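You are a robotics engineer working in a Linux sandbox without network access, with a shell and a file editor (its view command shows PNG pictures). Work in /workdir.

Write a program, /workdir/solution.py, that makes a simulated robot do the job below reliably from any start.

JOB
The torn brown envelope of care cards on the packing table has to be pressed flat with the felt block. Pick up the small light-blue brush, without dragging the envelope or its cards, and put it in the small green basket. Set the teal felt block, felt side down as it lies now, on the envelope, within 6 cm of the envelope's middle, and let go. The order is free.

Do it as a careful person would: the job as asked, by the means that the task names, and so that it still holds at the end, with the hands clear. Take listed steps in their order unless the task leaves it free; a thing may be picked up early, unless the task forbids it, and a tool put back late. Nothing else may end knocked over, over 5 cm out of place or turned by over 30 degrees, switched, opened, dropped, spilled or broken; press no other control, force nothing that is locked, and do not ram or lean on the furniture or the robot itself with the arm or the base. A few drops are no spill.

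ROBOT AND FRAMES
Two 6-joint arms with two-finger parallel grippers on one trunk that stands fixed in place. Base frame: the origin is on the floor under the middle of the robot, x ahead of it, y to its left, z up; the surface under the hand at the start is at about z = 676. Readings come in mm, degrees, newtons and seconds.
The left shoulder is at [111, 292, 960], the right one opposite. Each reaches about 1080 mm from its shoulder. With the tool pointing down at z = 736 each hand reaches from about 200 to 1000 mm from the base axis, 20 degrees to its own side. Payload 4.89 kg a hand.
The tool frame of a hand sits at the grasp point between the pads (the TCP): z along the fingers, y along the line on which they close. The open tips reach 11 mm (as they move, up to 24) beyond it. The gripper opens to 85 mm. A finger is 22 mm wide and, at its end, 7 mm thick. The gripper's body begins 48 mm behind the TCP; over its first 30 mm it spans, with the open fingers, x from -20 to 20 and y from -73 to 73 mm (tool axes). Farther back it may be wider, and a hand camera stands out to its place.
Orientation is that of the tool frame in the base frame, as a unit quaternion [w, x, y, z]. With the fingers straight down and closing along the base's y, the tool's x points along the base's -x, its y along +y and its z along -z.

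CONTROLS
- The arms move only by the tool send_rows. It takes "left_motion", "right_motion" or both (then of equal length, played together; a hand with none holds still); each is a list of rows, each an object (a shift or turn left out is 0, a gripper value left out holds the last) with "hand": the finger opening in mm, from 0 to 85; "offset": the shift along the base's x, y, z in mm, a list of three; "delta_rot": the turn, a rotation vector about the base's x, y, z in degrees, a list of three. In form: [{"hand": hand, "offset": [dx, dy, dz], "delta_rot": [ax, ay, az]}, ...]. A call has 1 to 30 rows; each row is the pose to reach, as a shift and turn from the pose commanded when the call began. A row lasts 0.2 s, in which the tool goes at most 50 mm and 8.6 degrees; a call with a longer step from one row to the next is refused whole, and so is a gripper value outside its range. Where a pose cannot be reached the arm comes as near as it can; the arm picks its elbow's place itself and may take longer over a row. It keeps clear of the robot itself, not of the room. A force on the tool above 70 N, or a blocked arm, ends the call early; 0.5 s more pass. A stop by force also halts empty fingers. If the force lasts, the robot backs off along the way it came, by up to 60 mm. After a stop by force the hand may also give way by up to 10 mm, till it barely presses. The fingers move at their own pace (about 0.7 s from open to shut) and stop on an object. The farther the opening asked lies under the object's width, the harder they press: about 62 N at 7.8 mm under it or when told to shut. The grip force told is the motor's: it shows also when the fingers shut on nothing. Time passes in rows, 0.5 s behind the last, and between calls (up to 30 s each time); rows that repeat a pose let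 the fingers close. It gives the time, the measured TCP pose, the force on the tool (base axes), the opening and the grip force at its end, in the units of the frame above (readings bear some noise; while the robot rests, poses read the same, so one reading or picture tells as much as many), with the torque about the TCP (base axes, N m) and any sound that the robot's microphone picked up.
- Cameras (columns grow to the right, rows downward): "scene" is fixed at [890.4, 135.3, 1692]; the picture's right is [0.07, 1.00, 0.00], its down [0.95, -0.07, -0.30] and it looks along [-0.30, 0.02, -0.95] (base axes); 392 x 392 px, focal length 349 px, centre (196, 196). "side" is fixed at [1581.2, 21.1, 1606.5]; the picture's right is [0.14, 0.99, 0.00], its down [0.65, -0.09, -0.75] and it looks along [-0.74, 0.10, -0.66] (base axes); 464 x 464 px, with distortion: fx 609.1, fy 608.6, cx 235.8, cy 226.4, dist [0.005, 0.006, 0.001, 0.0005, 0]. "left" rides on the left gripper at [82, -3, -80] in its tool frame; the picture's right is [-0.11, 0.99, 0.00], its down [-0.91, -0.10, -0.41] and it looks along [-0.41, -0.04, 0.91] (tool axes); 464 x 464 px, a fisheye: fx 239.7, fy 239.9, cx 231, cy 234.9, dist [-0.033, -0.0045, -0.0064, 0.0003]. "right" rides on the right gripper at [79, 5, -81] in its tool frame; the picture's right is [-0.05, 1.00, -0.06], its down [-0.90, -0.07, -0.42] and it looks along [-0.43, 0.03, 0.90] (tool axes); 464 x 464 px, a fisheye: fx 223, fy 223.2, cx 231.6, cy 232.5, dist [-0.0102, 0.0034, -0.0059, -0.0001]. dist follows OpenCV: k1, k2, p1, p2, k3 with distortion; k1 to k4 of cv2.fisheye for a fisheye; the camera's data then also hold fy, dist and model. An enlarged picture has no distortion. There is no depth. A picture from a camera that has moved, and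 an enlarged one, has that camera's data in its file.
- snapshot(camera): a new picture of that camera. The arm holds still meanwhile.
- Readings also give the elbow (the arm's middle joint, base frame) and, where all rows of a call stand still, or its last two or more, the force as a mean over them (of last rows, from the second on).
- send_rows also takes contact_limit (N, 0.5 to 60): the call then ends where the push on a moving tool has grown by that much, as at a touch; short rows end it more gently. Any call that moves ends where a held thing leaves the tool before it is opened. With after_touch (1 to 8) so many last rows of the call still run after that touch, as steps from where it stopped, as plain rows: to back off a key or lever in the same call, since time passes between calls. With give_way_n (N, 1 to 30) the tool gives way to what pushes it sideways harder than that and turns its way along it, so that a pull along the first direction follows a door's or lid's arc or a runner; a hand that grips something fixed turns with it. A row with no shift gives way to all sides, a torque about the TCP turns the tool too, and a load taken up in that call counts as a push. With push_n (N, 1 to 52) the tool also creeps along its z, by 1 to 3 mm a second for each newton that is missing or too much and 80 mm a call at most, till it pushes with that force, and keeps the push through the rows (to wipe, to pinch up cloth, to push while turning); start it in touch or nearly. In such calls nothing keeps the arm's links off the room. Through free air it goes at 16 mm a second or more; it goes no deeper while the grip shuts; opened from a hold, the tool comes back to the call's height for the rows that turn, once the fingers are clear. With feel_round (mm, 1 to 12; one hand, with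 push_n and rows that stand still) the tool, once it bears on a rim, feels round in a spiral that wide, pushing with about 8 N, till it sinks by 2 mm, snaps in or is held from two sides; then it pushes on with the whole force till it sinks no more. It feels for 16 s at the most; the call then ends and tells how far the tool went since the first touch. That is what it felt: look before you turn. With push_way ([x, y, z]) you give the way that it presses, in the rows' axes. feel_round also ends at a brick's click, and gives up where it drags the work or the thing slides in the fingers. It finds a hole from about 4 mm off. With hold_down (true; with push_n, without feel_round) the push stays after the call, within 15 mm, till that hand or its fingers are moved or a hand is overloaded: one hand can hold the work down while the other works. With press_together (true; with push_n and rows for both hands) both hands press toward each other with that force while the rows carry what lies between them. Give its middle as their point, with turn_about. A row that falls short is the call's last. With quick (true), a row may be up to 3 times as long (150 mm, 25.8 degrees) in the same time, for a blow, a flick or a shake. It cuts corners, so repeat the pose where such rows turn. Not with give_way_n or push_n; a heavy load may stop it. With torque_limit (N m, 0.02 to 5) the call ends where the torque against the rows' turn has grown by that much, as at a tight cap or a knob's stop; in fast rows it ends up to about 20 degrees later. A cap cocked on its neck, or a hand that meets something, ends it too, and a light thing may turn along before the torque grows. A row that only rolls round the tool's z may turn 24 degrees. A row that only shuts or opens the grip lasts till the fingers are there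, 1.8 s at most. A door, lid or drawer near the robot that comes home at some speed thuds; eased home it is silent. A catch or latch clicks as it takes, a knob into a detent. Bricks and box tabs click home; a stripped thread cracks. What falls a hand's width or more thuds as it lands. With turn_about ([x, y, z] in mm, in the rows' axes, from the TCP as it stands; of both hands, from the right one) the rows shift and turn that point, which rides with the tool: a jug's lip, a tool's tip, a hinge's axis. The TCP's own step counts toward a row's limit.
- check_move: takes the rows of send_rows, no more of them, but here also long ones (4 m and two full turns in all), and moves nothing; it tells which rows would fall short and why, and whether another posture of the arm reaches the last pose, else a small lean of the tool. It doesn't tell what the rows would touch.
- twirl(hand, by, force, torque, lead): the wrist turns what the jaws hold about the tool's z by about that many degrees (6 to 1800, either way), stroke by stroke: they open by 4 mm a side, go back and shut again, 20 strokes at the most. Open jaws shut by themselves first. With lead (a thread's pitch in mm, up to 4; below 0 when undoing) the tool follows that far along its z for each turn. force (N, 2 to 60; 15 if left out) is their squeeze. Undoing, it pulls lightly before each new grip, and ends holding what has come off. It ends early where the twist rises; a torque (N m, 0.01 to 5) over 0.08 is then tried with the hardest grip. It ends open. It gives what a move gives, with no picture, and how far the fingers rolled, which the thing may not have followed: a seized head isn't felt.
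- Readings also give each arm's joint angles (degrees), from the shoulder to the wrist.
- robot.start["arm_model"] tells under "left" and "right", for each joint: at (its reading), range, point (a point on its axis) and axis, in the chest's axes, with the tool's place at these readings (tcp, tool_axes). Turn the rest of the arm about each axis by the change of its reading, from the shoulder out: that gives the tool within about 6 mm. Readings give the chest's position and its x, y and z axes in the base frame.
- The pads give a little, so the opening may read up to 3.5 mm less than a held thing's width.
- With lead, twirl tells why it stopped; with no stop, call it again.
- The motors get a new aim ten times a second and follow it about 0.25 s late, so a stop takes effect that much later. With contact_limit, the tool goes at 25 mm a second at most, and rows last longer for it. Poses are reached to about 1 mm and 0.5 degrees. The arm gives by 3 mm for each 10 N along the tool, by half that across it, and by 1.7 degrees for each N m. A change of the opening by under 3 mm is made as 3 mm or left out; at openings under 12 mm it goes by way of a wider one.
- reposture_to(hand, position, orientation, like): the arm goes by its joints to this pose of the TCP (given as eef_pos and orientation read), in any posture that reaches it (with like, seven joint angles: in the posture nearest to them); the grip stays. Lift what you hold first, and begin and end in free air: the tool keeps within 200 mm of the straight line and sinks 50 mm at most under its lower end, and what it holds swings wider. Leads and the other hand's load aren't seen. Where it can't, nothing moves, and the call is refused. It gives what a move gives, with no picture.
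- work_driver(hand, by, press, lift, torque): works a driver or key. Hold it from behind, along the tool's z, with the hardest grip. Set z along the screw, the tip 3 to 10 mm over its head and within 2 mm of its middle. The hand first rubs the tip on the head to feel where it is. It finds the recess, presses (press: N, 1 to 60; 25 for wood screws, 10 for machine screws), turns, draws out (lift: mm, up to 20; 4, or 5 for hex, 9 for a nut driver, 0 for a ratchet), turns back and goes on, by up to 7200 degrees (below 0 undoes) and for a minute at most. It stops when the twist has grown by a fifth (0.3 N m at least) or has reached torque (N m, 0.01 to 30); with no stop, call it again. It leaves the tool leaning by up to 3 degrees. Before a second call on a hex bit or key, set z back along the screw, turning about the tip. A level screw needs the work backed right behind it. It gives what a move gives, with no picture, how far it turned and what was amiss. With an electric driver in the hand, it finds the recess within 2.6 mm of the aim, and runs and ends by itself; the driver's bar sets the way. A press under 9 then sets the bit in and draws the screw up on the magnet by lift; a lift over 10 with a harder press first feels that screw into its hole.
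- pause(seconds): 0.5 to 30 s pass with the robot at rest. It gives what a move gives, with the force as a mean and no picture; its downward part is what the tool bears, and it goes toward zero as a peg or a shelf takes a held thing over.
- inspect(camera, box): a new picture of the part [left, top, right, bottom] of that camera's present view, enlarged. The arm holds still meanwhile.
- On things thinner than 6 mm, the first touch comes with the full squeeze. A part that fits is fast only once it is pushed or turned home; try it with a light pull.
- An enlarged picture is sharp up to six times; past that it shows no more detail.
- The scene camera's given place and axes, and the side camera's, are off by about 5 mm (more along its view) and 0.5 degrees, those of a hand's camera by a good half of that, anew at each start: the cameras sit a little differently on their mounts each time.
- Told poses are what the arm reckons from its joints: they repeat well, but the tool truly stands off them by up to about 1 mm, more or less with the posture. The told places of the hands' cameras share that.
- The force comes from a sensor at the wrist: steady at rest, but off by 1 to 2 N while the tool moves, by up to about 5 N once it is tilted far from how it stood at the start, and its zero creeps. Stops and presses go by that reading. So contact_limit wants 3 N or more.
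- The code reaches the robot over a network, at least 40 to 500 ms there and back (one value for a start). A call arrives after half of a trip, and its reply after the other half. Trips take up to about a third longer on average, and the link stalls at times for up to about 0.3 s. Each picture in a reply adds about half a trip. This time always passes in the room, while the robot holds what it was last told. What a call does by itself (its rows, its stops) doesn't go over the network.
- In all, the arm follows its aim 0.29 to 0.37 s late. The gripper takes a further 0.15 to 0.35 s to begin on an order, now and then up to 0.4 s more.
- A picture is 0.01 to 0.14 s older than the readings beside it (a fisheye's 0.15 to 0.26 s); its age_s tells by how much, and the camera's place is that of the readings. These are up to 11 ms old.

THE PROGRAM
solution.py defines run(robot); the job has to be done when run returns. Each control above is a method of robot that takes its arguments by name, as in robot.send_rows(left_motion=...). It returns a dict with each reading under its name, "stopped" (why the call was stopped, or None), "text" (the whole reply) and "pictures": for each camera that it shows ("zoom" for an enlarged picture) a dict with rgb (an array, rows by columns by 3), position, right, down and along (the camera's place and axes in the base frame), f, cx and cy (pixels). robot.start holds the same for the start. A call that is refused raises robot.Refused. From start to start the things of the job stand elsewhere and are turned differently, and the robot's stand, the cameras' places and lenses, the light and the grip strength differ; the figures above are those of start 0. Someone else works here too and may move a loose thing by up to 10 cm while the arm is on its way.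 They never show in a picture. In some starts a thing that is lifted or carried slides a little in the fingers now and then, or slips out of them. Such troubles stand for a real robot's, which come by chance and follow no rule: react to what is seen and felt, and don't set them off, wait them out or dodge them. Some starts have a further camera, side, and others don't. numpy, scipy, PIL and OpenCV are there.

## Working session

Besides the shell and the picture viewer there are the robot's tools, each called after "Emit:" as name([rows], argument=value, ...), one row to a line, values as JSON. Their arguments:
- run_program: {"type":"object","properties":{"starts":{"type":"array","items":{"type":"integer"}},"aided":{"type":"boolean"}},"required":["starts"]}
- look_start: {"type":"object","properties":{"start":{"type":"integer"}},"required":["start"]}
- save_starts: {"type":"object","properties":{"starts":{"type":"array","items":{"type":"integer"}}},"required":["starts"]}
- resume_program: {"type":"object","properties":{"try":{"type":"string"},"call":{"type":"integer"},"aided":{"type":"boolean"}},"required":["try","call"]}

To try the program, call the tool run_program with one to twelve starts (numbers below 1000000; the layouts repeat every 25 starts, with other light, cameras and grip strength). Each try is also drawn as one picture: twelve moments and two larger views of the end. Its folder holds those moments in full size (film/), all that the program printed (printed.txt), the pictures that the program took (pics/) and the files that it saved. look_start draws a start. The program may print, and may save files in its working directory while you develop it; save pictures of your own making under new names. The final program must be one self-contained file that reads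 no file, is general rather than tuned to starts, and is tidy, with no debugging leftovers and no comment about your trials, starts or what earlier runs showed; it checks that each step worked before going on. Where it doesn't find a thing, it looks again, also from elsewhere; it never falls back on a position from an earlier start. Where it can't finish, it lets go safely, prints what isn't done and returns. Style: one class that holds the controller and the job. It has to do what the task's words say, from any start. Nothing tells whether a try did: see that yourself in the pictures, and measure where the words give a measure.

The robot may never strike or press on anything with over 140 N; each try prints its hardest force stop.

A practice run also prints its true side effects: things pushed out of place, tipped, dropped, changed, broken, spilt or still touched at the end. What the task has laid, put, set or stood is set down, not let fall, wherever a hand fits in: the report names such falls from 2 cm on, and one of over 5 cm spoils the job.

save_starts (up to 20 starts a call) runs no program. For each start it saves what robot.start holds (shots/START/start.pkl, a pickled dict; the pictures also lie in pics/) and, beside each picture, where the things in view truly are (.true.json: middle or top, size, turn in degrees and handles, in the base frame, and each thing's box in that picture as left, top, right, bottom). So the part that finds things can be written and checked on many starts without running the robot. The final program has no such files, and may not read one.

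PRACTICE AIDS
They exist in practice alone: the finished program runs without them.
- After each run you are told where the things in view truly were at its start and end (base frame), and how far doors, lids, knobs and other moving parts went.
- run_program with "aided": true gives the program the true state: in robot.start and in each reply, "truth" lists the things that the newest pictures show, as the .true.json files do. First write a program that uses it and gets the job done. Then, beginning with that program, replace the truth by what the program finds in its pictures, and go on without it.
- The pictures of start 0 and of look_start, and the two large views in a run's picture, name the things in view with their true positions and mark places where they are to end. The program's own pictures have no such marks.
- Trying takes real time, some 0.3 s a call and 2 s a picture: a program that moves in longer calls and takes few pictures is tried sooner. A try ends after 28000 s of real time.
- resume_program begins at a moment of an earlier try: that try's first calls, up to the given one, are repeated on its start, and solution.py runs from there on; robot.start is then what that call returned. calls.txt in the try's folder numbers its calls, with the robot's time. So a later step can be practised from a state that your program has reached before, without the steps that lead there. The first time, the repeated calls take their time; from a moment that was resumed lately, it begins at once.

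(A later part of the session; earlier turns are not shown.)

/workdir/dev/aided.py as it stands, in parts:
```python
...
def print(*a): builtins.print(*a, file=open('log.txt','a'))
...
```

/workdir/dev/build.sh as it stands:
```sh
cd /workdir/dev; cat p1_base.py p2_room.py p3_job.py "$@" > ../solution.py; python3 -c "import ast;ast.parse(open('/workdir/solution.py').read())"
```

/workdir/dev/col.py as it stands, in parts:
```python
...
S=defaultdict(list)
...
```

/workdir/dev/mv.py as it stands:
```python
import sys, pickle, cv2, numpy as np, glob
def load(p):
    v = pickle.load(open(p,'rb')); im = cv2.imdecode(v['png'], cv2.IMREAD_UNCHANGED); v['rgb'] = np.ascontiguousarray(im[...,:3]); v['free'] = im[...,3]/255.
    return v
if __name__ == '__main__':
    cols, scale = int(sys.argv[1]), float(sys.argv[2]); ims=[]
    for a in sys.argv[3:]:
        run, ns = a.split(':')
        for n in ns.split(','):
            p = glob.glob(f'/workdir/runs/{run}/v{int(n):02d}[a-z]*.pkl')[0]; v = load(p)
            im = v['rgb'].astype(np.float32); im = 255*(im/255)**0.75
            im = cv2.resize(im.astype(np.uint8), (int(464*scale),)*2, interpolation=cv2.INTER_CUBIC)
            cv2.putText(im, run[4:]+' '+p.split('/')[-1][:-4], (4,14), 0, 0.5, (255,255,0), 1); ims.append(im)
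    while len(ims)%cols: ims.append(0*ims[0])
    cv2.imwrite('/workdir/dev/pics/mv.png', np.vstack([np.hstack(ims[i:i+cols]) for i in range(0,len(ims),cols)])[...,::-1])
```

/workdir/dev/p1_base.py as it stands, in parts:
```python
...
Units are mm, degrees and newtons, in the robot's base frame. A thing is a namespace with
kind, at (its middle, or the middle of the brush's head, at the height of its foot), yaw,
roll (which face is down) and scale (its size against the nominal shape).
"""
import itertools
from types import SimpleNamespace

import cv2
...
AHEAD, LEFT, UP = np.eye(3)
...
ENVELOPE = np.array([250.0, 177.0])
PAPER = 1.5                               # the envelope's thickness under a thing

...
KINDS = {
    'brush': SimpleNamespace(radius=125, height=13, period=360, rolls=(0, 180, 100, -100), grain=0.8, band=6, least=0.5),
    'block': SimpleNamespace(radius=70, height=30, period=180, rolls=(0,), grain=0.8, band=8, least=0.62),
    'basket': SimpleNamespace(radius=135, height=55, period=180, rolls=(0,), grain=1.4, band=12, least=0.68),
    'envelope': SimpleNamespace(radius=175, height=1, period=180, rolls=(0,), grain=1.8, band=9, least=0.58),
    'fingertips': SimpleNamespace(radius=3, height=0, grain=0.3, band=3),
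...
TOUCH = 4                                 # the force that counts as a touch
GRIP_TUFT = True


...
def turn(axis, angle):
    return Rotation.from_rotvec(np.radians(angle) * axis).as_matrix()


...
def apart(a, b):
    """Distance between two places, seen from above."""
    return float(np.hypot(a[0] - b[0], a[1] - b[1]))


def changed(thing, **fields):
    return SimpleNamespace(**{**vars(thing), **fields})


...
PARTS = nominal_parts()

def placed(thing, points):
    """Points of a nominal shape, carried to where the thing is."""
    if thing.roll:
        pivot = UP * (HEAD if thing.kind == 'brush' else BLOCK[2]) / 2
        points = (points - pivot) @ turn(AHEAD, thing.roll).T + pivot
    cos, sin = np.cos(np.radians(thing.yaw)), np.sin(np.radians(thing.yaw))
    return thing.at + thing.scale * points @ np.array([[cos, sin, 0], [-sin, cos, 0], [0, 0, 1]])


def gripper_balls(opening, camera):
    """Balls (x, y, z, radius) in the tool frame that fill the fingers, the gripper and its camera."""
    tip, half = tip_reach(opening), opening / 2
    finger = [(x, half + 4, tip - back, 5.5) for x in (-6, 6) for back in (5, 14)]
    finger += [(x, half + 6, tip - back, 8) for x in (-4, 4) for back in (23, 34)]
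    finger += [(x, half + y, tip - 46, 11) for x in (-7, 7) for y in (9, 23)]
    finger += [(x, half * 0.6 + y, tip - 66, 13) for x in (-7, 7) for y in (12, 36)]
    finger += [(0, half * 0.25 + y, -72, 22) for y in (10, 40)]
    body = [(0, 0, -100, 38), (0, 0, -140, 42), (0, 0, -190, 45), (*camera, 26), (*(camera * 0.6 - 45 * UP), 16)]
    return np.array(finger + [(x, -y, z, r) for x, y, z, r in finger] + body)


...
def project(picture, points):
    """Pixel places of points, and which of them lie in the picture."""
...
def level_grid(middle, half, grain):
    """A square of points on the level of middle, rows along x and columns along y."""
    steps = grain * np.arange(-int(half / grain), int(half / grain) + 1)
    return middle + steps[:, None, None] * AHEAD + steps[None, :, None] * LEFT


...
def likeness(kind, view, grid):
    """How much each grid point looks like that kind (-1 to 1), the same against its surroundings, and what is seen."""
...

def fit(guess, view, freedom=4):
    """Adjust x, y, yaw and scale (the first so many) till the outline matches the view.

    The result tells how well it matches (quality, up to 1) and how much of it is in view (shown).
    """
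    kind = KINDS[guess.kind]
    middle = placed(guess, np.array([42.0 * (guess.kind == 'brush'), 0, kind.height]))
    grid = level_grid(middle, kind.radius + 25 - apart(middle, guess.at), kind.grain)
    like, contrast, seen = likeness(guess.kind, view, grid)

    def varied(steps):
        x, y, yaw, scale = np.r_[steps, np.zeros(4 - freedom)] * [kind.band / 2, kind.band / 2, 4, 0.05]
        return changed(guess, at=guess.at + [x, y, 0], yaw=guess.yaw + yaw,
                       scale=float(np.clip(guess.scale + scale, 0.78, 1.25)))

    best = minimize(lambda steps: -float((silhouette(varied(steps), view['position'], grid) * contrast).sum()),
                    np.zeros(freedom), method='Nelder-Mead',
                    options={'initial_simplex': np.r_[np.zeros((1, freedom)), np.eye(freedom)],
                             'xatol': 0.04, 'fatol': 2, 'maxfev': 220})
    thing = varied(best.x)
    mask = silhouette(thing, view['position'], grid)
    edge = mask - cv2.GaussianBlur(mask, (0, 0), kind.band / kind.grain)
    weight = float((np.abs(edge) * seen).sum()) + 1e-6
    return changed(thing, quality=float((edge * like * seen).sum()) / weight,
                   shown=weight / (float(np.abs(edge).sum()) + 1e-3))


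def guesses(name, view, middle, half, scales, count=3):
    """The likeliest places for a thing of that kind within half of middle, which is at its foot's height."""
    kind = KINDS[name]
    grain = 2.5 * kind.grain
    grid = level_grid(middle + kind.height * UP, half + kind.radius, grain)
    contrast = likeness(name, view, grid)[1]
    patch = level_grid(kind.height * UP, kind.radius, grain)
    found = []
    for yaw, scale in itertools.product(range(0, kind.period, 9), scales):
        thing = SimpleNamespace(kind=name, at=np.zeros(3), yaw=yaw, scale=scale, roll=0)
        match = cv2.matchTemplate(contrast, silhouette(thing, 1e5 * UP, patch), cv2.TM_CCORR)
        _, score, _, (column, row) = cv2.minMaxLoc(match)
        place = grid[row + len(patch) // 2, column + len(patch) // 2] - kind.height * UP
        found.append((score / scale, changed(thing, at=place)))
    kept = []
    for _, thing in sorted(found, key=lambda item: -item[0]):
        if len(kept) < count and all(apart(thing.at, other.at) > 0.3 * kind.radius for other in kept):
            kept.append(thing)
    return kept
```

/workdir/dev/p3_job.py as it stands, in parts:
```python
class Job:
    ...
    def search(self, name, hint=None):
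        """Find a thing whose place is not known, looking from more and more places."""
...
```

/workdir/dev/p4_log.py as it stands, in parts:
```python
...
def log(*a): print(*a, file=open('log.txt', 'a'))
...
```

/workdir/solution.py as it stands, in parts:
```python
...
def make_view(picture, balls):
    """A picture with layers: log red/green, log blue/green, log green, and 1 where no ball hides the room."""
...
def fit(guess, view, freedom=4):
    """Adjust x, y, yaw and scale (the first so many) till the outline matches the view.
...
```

View /workdir/dev/pics/mv.png

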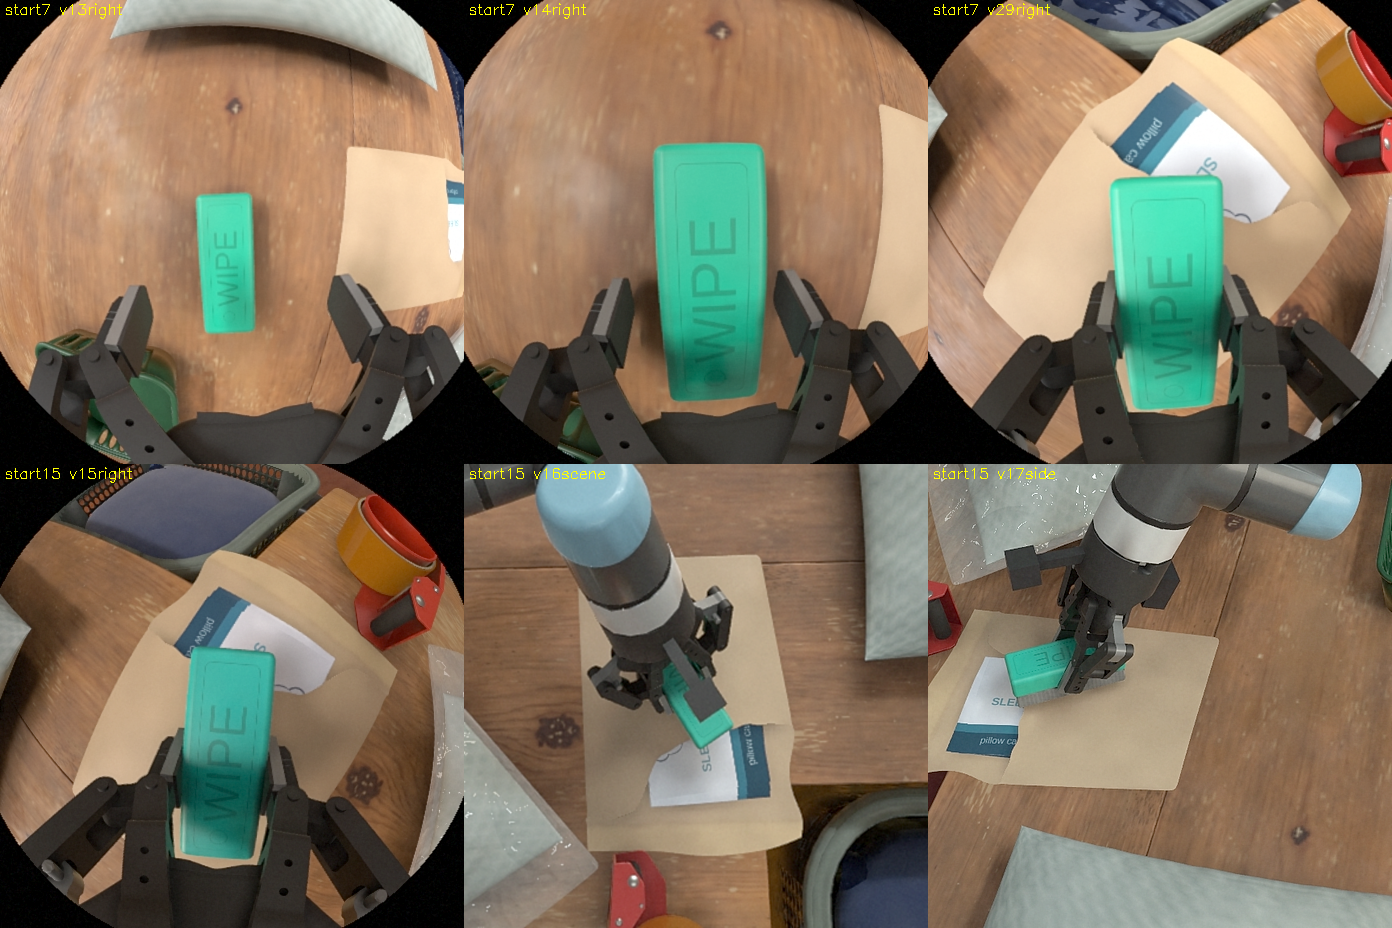

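```bash
cd /workdir; cat > dev/off.py <<'E'
import sys, glob, pickle, cv2, numpy as np
sys.path.insert(0,'/workdir'); sys.path.insert(0,'/workdir/dev')
from types import SimpleNamespace as NS
import solution as S
from mv import load
def view(run, n):
    v = load(glob.glob(f'/workdir/runs/{run}/v{int(n):02d}[a-z]*.pkl')[0]); w = S.make_view(v, ()); w['layers'][...,3] = v['free']; return w
def T(kind, x, y, z, yaw, sc=1.0, roll=0): return NS(kind=kind, at=np.array([x,y,z],float), yaw=yaw, scale=sc, roll=roll, pitch=0)
def show(t): return f"{t.kind} {np.round(t.at,1)} yaw {t.yaw:.1f} sc {t.scale:.2f} q {t.quality:.2f} sh {t.shown:.2f}"
E
cat > /tmp/a.py <<'E'
from off import *
v = view('007_start7',13)
print(v['rgb'][260,215], v['layers'][260,215], v['layers'][210,215])
v2 = view('007_start7',14)
print(v2['rgb'][260,200], v2['layers'][260,200], v2['layers'][380,230])
for vv in (v, v2): print(show(S.fit(T('block',700,14,738.4,92,1.05),vv)))
print(show(S.fit(T('envelope',941,29,738.4,-5,1.05),view('007_start7',29),3)))
print(show(S.fit(T('envelope',995,9,757,-1,1.09),view('007_start15',15),3)))
print(show(S.fit(T('envelope',995,9,757,-1,1.09),view('007_start15',16),3)))
print(show(S.fit(T('envelope',995,9,757,-1,1.09),view('007_start15',17),3)))
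E
cd dev; PYTHONPATH=. python3 /tmp/a.py; cat col.py | head -40; cat geo.py; cat tv.py
```

```text
from geo import *
from collections import defaultdict
def rot(y): y=np.radians(y);return np.array([[np.cos(y),-np.sin(y),0],[np.sin(y),np.cos(y),0],[0,0,1]])
S=defaultdict(list)
def add(k,pic,P):
    uv,ok=project(pic,P)
    if ok.mean()<.9: return
    uv=np.round(uv[ok]).astype(int);c=np.log(pic['rgb'][uv[:,1],uv[:,0]].astype(float)+6)
    S[k].append(np.median(np.c_[c[:,0]-c[:,1],c[:,2]-c[:,1],np.exp(c[:,1])-6],0));return S[k][-1]
def grid(a,b,z): return np.array([[x,y,z] for x in np.linspace(*a,9) for y in np.linspace(*b,5)])
def things(pic,T,which,pre):
    for n in which:
        t=T.get(n)
        if t is None: continue
        c=np.array(t['centre'])
        if n=='block': add(pre+n,pic,c+grid((-35,35),(-10,10),t['size'][2]/2)@rot(t['yaw']).T)
        if n=='basket': add(pre+n,pic,c+grid((-50,50),(-35,35),-20)@rot(t['yaw']).T)
        if n=='brush': add(pre+n,pic,c+grid((0,30),(-3,1),-7)@rot(t['yaw']).T)
        if n=='pillow': add(pre+n,pic,c+grid((-100,100),(-200,-100),30))
        if n=='envelope':
            e=add(pre+n,pic,c+grid((-80,0),(-40,50),0));w=add(pre+'wood',pic,c+grid((-150,-135),(-70,70),0));add(pre+'card',pic,c+grid((55,85),(-10,20),0))
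            if e is not None and w is not None: S[pre+'env-wood'].append([*(e-w)[:2],np.log(e[2]/w[2])*100])
for f in glob.glob('/workdir/runs/005*/look*.pkl'):
    d=pickle.load(open(f,'rb'));T={k.split()[-1]:v for k,v in d['truth'].items() if k!='quilted pillow'}
    things(d['pic'],T,{'survey':['block','basket','pillow'],'brush':['brush','envelope'],'brush2':['brush'],'env0':['envelope'],'block':['block'],'inbasket':['basket']}.get(d['tag'],[]),'hand ')
for s in list(range(26))+[28,53,78]:
    if s==22: continue
    d=start(s)
    for c in('scene','side'): things(d['pictures'][c],truth(s),['block','basket','brush','envelope'],c+' ')
for k in sorted(S):
    v=np.array(S[k]);print(f'{k:16s}',*[np.round(np.percentile(v[:,i],[0,10,50,90,100]),2 if i<2 else 0) for i in range(3)])
import numpy as np, cv2, json, glob, pickle
def project(pic, pts):
    v = np.asarray(pts, float) - pic['position']
    x, y, z = v @ pic['right'], v @ pic['down'], v @ pic['along']
    if pic.get('model') == 'fisheye':
        r = np.maximum(np.hypot(x, y), 1e-9); t = np.arctan2(r, z)
        k = pic['dist']; s = t * (1 + t**2 * (k[0] + t**2 * (k[1] + t**2 * (k[2] + t**2 * k[3])))) / r
        ok = t < 1.0
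    else:
        ok = z > 1; s = 1 / np.maximum(z, 1)
        if 'dist' in pic:
            r2 = np.minimum((x*x+y*y)*s*s,1); k=pic['dist']; s = s*(1+k[0]*r2+k[1]*r2*r2)
    uv = np.stack([pic['f']*x*s+pic['cx'], pic.get('fy',pic['f'])*y*s+pic['cy']], -1)-0.5
    h,w=pic['rgb'].shape[:2]
    return uv, ok&(uv[...,0]>0)&(uv[...,0]<w-1)&(uv[...,1]>0)&(uv[...,1]<h-1)
def ortho(pic,x0,x1,y0,y1,res,z,img=None):
    X,Y=np.meshgrid(np.arange(x0,x1,res),np.arange(y0,y1,res),indexing='ij')
    uv,ok=project(pic,np.stack([X,Y,np.full(X.shape,z)],-1))
    return cv2.remap(pic['rgb'] if img is None else img,uv.astype(np.float32),None,cv2.INTER_LINEAR),ok
def truth(s):
    T={}
    for f in glob.glob(f'/workdir/shots/{s}/pics/*.true.json'):
        for t in json.load(open(f))['things']:
            if 'top' not in t: T[t['name'].split()[-1]]=t
    return T
def start(s): return pickle.load(open(f'/workdir/shots/{s}/start.pkl','rb'))
from p1_base import *
import glob,pickle,time,sys
from geo import truth,start
sys.path.insert(0,'/workdir');from mont import mont
import os;FMT=os.environ.get('FMT','%3.0f')
def true_thing(name,T):
    t=T[name];c=np.array(t['centre']);tb=T['basket']['foot_top_z'][0]
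    if name=='envelope':
        C=np.array(t['corners']);d=C[2]+C[3]-C[0]-C[1]
        return SimpleNamespace(kind=name,at=np.r_[C.mean(0)[:2],tb],yaw=np.degrees(np.arctan2(d[1],d[0])),scale=np.linalg.norm(d)/2/ENVELOPE[0],roll=0)
    sc=t['size'][0]/{'brush':123,'block':BLOCK[0],'basket':BASKET[0]}[name]
    if name=='brush': c=c-turn(UP,t['yaw'])[:,0]*42*sc
    c[2]-=t['size'][2]/2-2.5*(name=='brush')
    return SimpleNamespace(kind=name,at=c,yaw=t['yaw'],scale=sc,roll=0)
def handview(d):
    h=d['cam'];n=d['now'];w,x,y,z=n[h+'_orientation'];R=Rotation.from_quat([x,y,z,w]).as_matrix();p=np.array(n[h+'_eef_pos'])
    B=gripper_balls(n[h+'_grip_width'],R.T@(d['pic']['position']-p));B[:,:3]=p+B[:,:3]@R.T
    return make_view(d['pic'],B),p,R
def draw(t,view,label=''):
    k=KINDS[t.kind];m=placed(t,np.array([42.*(t.kind=='brush'),0,k.height]));grid=level_grid(m,k.radius+25-apart(m,t.at),k.grain)
    like,c,seen=likeness(t.kind,view,grid);im=cv2.remap(view['rgb'],project(view,grid)[0],None,cv2.INTER_LINEAR)
    e=np.dstack([((like*.5+.5)*255).astype(np.uint8)]*3);e[seen==0]=(0,0,120)
    M=(silhouette(t,view['position'],grid)>.5).astype(np.uint8);o=(M-cv2.erode(M,np.ones((3,3))))>0;e[o]=(255,0,0)
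    out=cv2.resize(np.hstack([im,e]),(380,190),interpolation=cv2.INTER_AREA);cv2.putText(out,label,(2,12),0,.4,(255,255,0),1);return out
if __name__=='__main__':
    name=sys.argv[1];ims=[]
    for tag in sys.argv[2:]:
        rows=[]
        if tag in('scene','side'): items=[(s,make_view(start(s)['pictures'][tag],[]),truth(s),np.eye(3)) for s in list(range(22))+[23,24,25,28,53,78]]
        else:
            items=[]
            for f in sorted(glob.glob(f'/workdir/runs/005*/look*_{tag}.pkl')):
                d=pickle.load(open(f,'rb'));v,p,R=handview(d);items.append((f.split('/')[-2][9:],v,{k.split()[-1]:x for k,x in d['truth'].items()},R))
        t0=time.time()
        for s,v,T,R in items:
            tt=true_thing(name,T);wide=tag in('scene','side','survey')
            G=guesses(name,v,np.array([680,0,tt.at[2]]) if wide else tt.at+[30,-20,0],480 if wide else 130,(.9,1,1.1))
            F=sorted([fit(g,v) for g in G],key=lambda t:-t.quality*t.shown**.5);t=F[0]
            e=R.T@(t.at-tt.at);oth=max([x.quality*x.shown**.5 for x in F if apart(x.at,tt.at)>110]+[0])
            rows.append([e[0],e[1],wrap(t.yaw-tt.yaw,KINDS[name].period),100*(t.scale/tt.scale-1),100*t.quality,100*t.shown,100*oth]);ims.append((t.quality,draw(t,v,f'{s} {tag} {t.quality:.2f}')))
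        print(name,tag,'%.1fs'%((time.time()-t0)/len(items)))
        for lab,c in zip('x y yaw sc q shown oth'.split(),np.array(rows).T): print('  %5s'%lab,*[FMT%x for x in c])
    mont([i for q,i in sorted(ims,key=lambda x:x[0])[:16]],4,f'/workdir/pics/{name}.png')Traceback (most recent call last):
  File "/tmp/a.py", line 1, in <module>
    from off import *
  File "/workdir/dev/off.py", line 1, in <module>
    import sys, glob, pickle, cv2, numpy as np
ModuleNotFoundError: No module named 'cv2'
```

```bash
cd /workdir/dev; echo $PYTHONPATH; cp /tmp/a.py a.py; python3 a.py; python3 col.py
```

```text
[ 46 191 145] [-1.3519404  -0.26990986  5.282851    1.        ] [-1.1661973 -0.2543149  5.3978825  1.       ]
[ 60 180 140] [-1.0510349  -0.24751282  5.2192016   1.        ] [-2.034605  -0.3092618  4.5568047  1.       ]
block [700.3  15.  738.4] yaw 91.6 sc 1.13 q 0.93 sh 1.00
block [700.3  14.5 738.4] yaw 91.8 sc 1.13 q 0.94 sh 0.94
envelope [940.4  27.7 738.4] yaw -4.9 sc 1.05 q 0.58 sh 0.67
envelope [995.    5.7 757. ] yaw -1.3 sc 1.09 q 0.59 sh 0.63
envelope [998.   -3.3 757. ] yaw -1.0 sc 1.09 q 0.48 sh 0.82
envelope [1004.3   11.2  757. ] yaw -1.5 sc 1.09 q 0.58 sh 0.69
hand basket      [-0.82 -0.7  -0.46 -0.28 -0.25] [-0.46 -0.4  -0.29 -0.17 -0.13] [41. 53. 70. 82. 93.]
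hand block       [-1.75 -1.67 -1.34 -1.06 -0.87] [-0.29 -0.26 -0.18 -0.09 -0.04] [140. 158. 192. 216. 235.]
hand brush       [-0.27 -0.23 -0.13  0.    0.05] [-0.17 -0.13  0.03  0.07  0.11] [120. 137. 165. 181. 215.]
hand card        [-0.11 -0.07 -0.01  0.07  0.08] [-0.03 -0.02  0.    0.06  0.08] [163. 174. 211. 253. 255.]
hand env-wood    [-0.22 -0.18 -0.13 -0.1   0.13] [-0.24 -0.04  0.03  0.12  0.24] [ 26.  27.  36.  61. 133.]
hand envelope    [0.02 0.1  0.16 0.23 0.28] [-0.41 -0.38 -0.31 -0.23 -0.2 ] [121. 150. 172. 190. 209.]
hand pillow      [-0.15 -0.11 -0.06  0.04  0.07] [-0.08 -0.08 -0.07  0.    0.03] [132. 161. 192. 228. 231.]
hand wood        [0.06 0.18 0.29 0.4  0.45] [-0.56 -0.49 -0.33 -0.22 -0.04] [ 46.  93. 112. 134. 146.]
scene basket     [-0.71 -0.64 -0.39 -0.29 -0.23] [-0.38 -0.36 -0.26 -0.18 -0.1 ] [ 50.  57.  79.  90. 103.]
scene block      [-1.5  -1.4  -0.93 -0.47 -0.01] [-0.29 -0.26 -0.12 -0.04  0.01] [154. 174. 204. 246. 255.]
scene brush      [-0.19 -0.14 -0.05  0.11  0.22] [-0.35 -0.21 -0.04  0.07  0.13] [129. 139. 165. 232. 248.]
scene card       [-0.07 -0.06  0.    0.04  0.1 ] [-0.26 -0.04  0.    0.06  0.12] [146. 205. 228. 254. 255.]
scene env-wood   [-0.27 -0.25 -0.2  -0.18 -0.16] [0.03 0.06 0.18 0.23 0.28] [27. 33. 41. 57. 70.]
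scene envelope   [0.08 0.1  0.16 0.23 0.24] [-0.4  -0.38 -0.31 -0.22 -0.17] [134. 145. 172. 191. 222.]
scene wood       [0.26 0.31 0.37 0.45 0.49] [-0.61 -0.56 -0.48 -0.37 -0.28] [ 98.  99. 110. 125. 142.]
side basket      [-0.87 -0.77 -0.4  -0.06  0.03] [-0.46 -0.45 -0.28 -0.04  0.05] [ 57.  62.  73. 136. 174.]
side block       [-2.05 -1.71 -1.08 -0.43  0.  ] [-0.31 -0.27 -0.14 -0.05  0.  ] [148. 173. 190. 235. 255.]
side brush       [-0.24 -0.19 -0.1   0.11  0.26] [-0.38 -0.24  0.01  0.1   0.13] [133. 136. 179. 220. 238.]
side card        [-0.11 -0.07  0.    0.07  0.12] [-0.1  -0.04  0.03  0.09  0.12] [165. 197. 220. 243. 253.]
side env-wood    [-0.27 -0.25 -0.19 -0.13 -0.1 ] [-0.01  0.01  0.14  0.27  0.3 ] [21. 26. 37. 57. 61.]
side envelope    [0.05 0.1  0.17 0.26 0.27] [-0.48 -0.35 -0.3  -0.21 -0.17] [137. 146. 161. 197. 212.]
side wood        [0.21 0.27 0.36 0.47 0.51] [-0.76 -0.57 -0.4  -0.3  -0.22] [ 87.  94. 112. 131. 157.]
```

```bash
cd /workdir/dev; python3 - <<'E'
s = open('p1_base.py').read()
s = s.replace('''kind, at (its middle, or the middle of the brush's head, at the height of its foot), yaw,
roll (which face is down) and scale (its size against the nominal shape).''', '''kind, at (its middle, or the middle of the brush's head, at the height of its foot), yaw,
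pitch (how far it droops), roll (which face is down) and scale (against the nominal size).''')
s = s.replace("GRIP_TUFT = True\n", "")
s = s.replace("    return Rotation.from_rotvec(np.radians(angle) * axis).as_matrix()", "    return cv2.Rodrigues(np.radians(angle) * axis)[0]")
a = s.index("def placed(thing, points):"); b = s.index("def gripper_balls")
s = s[:a] + '''def lying(kind, at, yaw, scale=1.0):
    return SimpleNamespace(kind=kind, at=at, yaw=yaw, pitch=0, roll=0, scale=scale)


def attitude(thing):
    return turn(UP, thing.yaw) @ turn(LEFT, thing.pitch) @ turn(AHEAD, thing.roll)


def placed(thing, points):
    """Points of a nominal shape, carried to where the thing is."""
    return thing.at + thing.scale * ((points - PIVOT) @ attitude(thing).T + PIVOT)


''' + s[b:]
s = s.replace("PAPER = 1.5 ", "PIVOT = 19 * UP                           # the point about which a thing pitches and rolls\nPAPER = 1.5 ")
a = s.index("def fit(guess, view, freedom=4):"); b = s.index("    best = minimize(lambda steps")
s = s[:a] + '''def fit(guess, view, free=('x', 'y', 'yaw')):
    """Adjust the free measures of a guess till its outline matches the view.

    The result tells how well it matches (quality, up to 1) and how much of it is in view (shown).
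    """
    kind = KINDS[guess.kind]
    middle = placed(changed(guess, pitch=0, roll=0), np.array([42.0 * (guess.kind == 'brush'), 0, kind.height]))
    grid = level_grid(middle, kind.radius + 25 - apart(middle, guess.at), kind.grain)
    like, contrast, seen = likeness(guess.kind, view, grid)

    def varied(steps):
        step = defaultdict(float, zip(free, steps))
        return changed(guess, at=guess.at + kind.band / 2 * np.array([step['x'], step['y'], step['z']]),
                       yaw=guess.yaw + 4 * step['yaw'], pitch=guess.pitch + 6 * step['pitch'],
                       scale=float(np.clip(guess.scale + 0.05 * step['scale'], 0.78, 1.25)))

''' + s[b:]
s = s.replace("np.zeros(freedom), method", "np.zeros(len(free)), method").replace("np.r_[np.zeros((1, freedom)), np.eye(freedom)]", "np.eye(len(free) + 1, len(free), -1)")
s = s.replace("thing = SimpleNamespace(kind=name, at=np.zeros(3), yaw=yaw, scale=scale, roll=0)", "thing = lying(name, np.zeros(3), yaw, scale)")
s = s.replace("import itertools\n", "import itertools\nfrom collections import defaultdict\n")
open('p1_base.py','w').write(s)
E
sed -i 's/import solution as S/import p1_base as S/; s/yaw {t.yaw:.1f}/yaw {t.yaw:.1f} pitch {t.pitch:.1f} roll {t.roll}/' off.py
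cat >> off.py <<'E'
def overlay(t, v, im=None):
    im = v['rgb'].copy() if im is None else im
    for part in S.PARTS[t.kind] + (S.PARTS['tuft'] if t.kind=='brush' else []):
        px = S.project(v, S.placed(t, part))[0]; cv2.polylines(im, [cv2.convexHull((px*16).astype(np.int32))], True, (255,0,0), 1, cv2.LINE_AA, 4)
    return im
def save(ims, cols, name='mv'):
    while len(ims)%cols: ims.append(0*ims[0])
    cv2.imwrite(f'/workdir/dev/pics/{name}.png', np.vstack([np.hstack(ims[i:i+cols]) for i in range(0,len(ims),cols)])[...,::-1])
E
cat > a.py <<'E'
from off import *
import re, time
from scipy.spatial.transform import Rotation
ims=[]
for s in (5,6,7,8,13,14,15,16):
    run=f'007_start{s}'; L=open(f'/workdir/runs/{run}/log.txt').read()
    m=re.search(r"find brush \['10\w+'\] near brush \[(.*?)\] yaw (\S+) roll 0 sc (\S+)",L)
    v0,v1=view(run,10),view(run,11)
    t=S.fit(S.lying('brush',np.array(eval(m[1])),float(m[2]),float(m[3])),v0)
    C=lambda v: np.array([v['right'],v['down'],v['along']]).T
    R=C(v1)@C(v0).T
    p=v1['position']+R@(S.placed(t,S.PIVOT)-v0['position']); yaw,pitch,_=Rotation.from_matrix(R@S.attitude(t)).as_euler('ZYX',degrees=True)
    h=S.changed(t,at=p-t.scale*S.PIVOT,yaw=yaw,pitch=pitch)
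    v1['layers'][...,3]=1; v1['layers'][245:,:,3]=0
    t0=time.time();F=[S.fit(S.changed(h,pitch=h.pitch+d),v1,('z','yaw','pitch')) for d in (0,20,40)]
    print(s,'%.1fs'%(time.time()-t0),*['| dz %.1f dyaw %.1f pitch %.1f q %.2f'%(f.at[2]-h.at[2],f.yaw-h.yaw,f.pitch,f.quality) for f in F])
    f=max(F,key=lambda f:f.quality); ims.append(cv2.resize(overlay(f,v1)[20:320,130:350],None,fx=1.5,fy=1.5))
    print('   ', *re.findall(r"(\d+\.\d)\] w (\S+) \S+ ?(stopped)?", L[L.index('> take brush'):L.index('< put')])[3:])
save(ims,4)
E
python3 a.py
```

```text
5 0.2s | dz -11.8 dyaw 0.2 pitch -9.2 q 0.86 | dz 2.3 dyaw 0.6 pitch -1.6 q 0.83 | dz -12.4 dyaw 0.1 pitch -8.5 q 0.87
    ('746.4', '29.2', '') ('774.4', '29.2', '') ('832.4', '29.2', '') ('832.5', '29.2', '') ('751.3', '29.2', 'stopped')
6 0.1s | dz 1.3 dyaw -0.0 pitch -0.6 q 0.71 | dz 9.4 dyaw -0.1 pitch 2.7 q 0.71 | dz 14.9 dyaw -0.2 pitch 4.3 q 0.70
    ('798.6', '31.1', '') ('826.2', '31.1', '') ('886.3', '31.1', '') ('887.2', '31.1', '') ('803.3', '31.1', 'stopped')
7 0.2s | dz 8.6 dyaw 6.4 pitch 3.6 q 0.74 | dz 8.8 dyaw 4.1 pitch 13.8 q 0.92 | dz 10.5 dyaw 4.2 pitch 14.0 q 0.90
    ('785.5', '29.2', '') ('813.2', '29.2', '') ('877.4', '28.9', '') ('878.4', '28.9', '') ('793.0', '28.9', 'stopped')
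8 0.2s | dz -0.6 dyaw -3.0 pitch 4.9 q 0.91 | dz -4.5 dyaw -3.1 pitch 3.8 q 0.91 | dz -5.2 dyaw -3.1 pitch 3.7 q 0.91
    ('741.4', '28.5', '') ('769.7', '28.5', '') ('826.7', '28.5', '') ('826.5', '28.5', '') ('744.9', '28.5', 'stopped')
13 0.2s | dz -6.5 dyaw 0.3 pitch -7.4 q 0.89 | dz -7.4 dyaw 0.4 pitch -8.7 q 0.88 | dz -7.4 dyaw 0.2 pitch -7.7 q 0.89
    ('806.1', '30.8', '') ('834.3', '30.8', '') ('895.6', '30.8', '') ('810.8', '30.8', 'stopped')
14 0.2s | dz -3.6 dyaw 0.2 pitch -16.2 q 0.66 | dz -2.8 dyaw 0.2 pitch -18.0 q 0.66 | dz -2.2 dyaw 0.2 pitch -17.1 q 0.66
    ('812.1', '30.5', '') ('839.6', '30.5', '') ('902.7', '30.5', '') ('817.0', '30.5', 'stopped')
15 0.1s | dz 3.1 dyaw 0.6 pitch -3.1 q 0.83 | dz 6.7 dyaw 0.7 pitch -1.5 q 0.82 | dz 6.5 dyaw 0.7 pitch -1.7 q 0.82
    ('803.8', '28.8', '') ('830.8', '28.8', '') ('896.0', '28.8', '') ('895.7', '28.8', '') ('808.8', '28.8', 'stopped')
16 0.1s | dz 3.0 dyaw -7.5 pitch 25.7 q 0.76 | dz 3.2 dyaw -7.4 pitch 25.4 q 0.76 | dz 3.2 dyaw -7.3 pitch 25.2 q 0.76
    ('784.9', '30.0', '') ('813.4', '30.0', '') ('871.2', '29.6', '') ('873.3', '29.6', '') ('874.3', '29.6', '')
```

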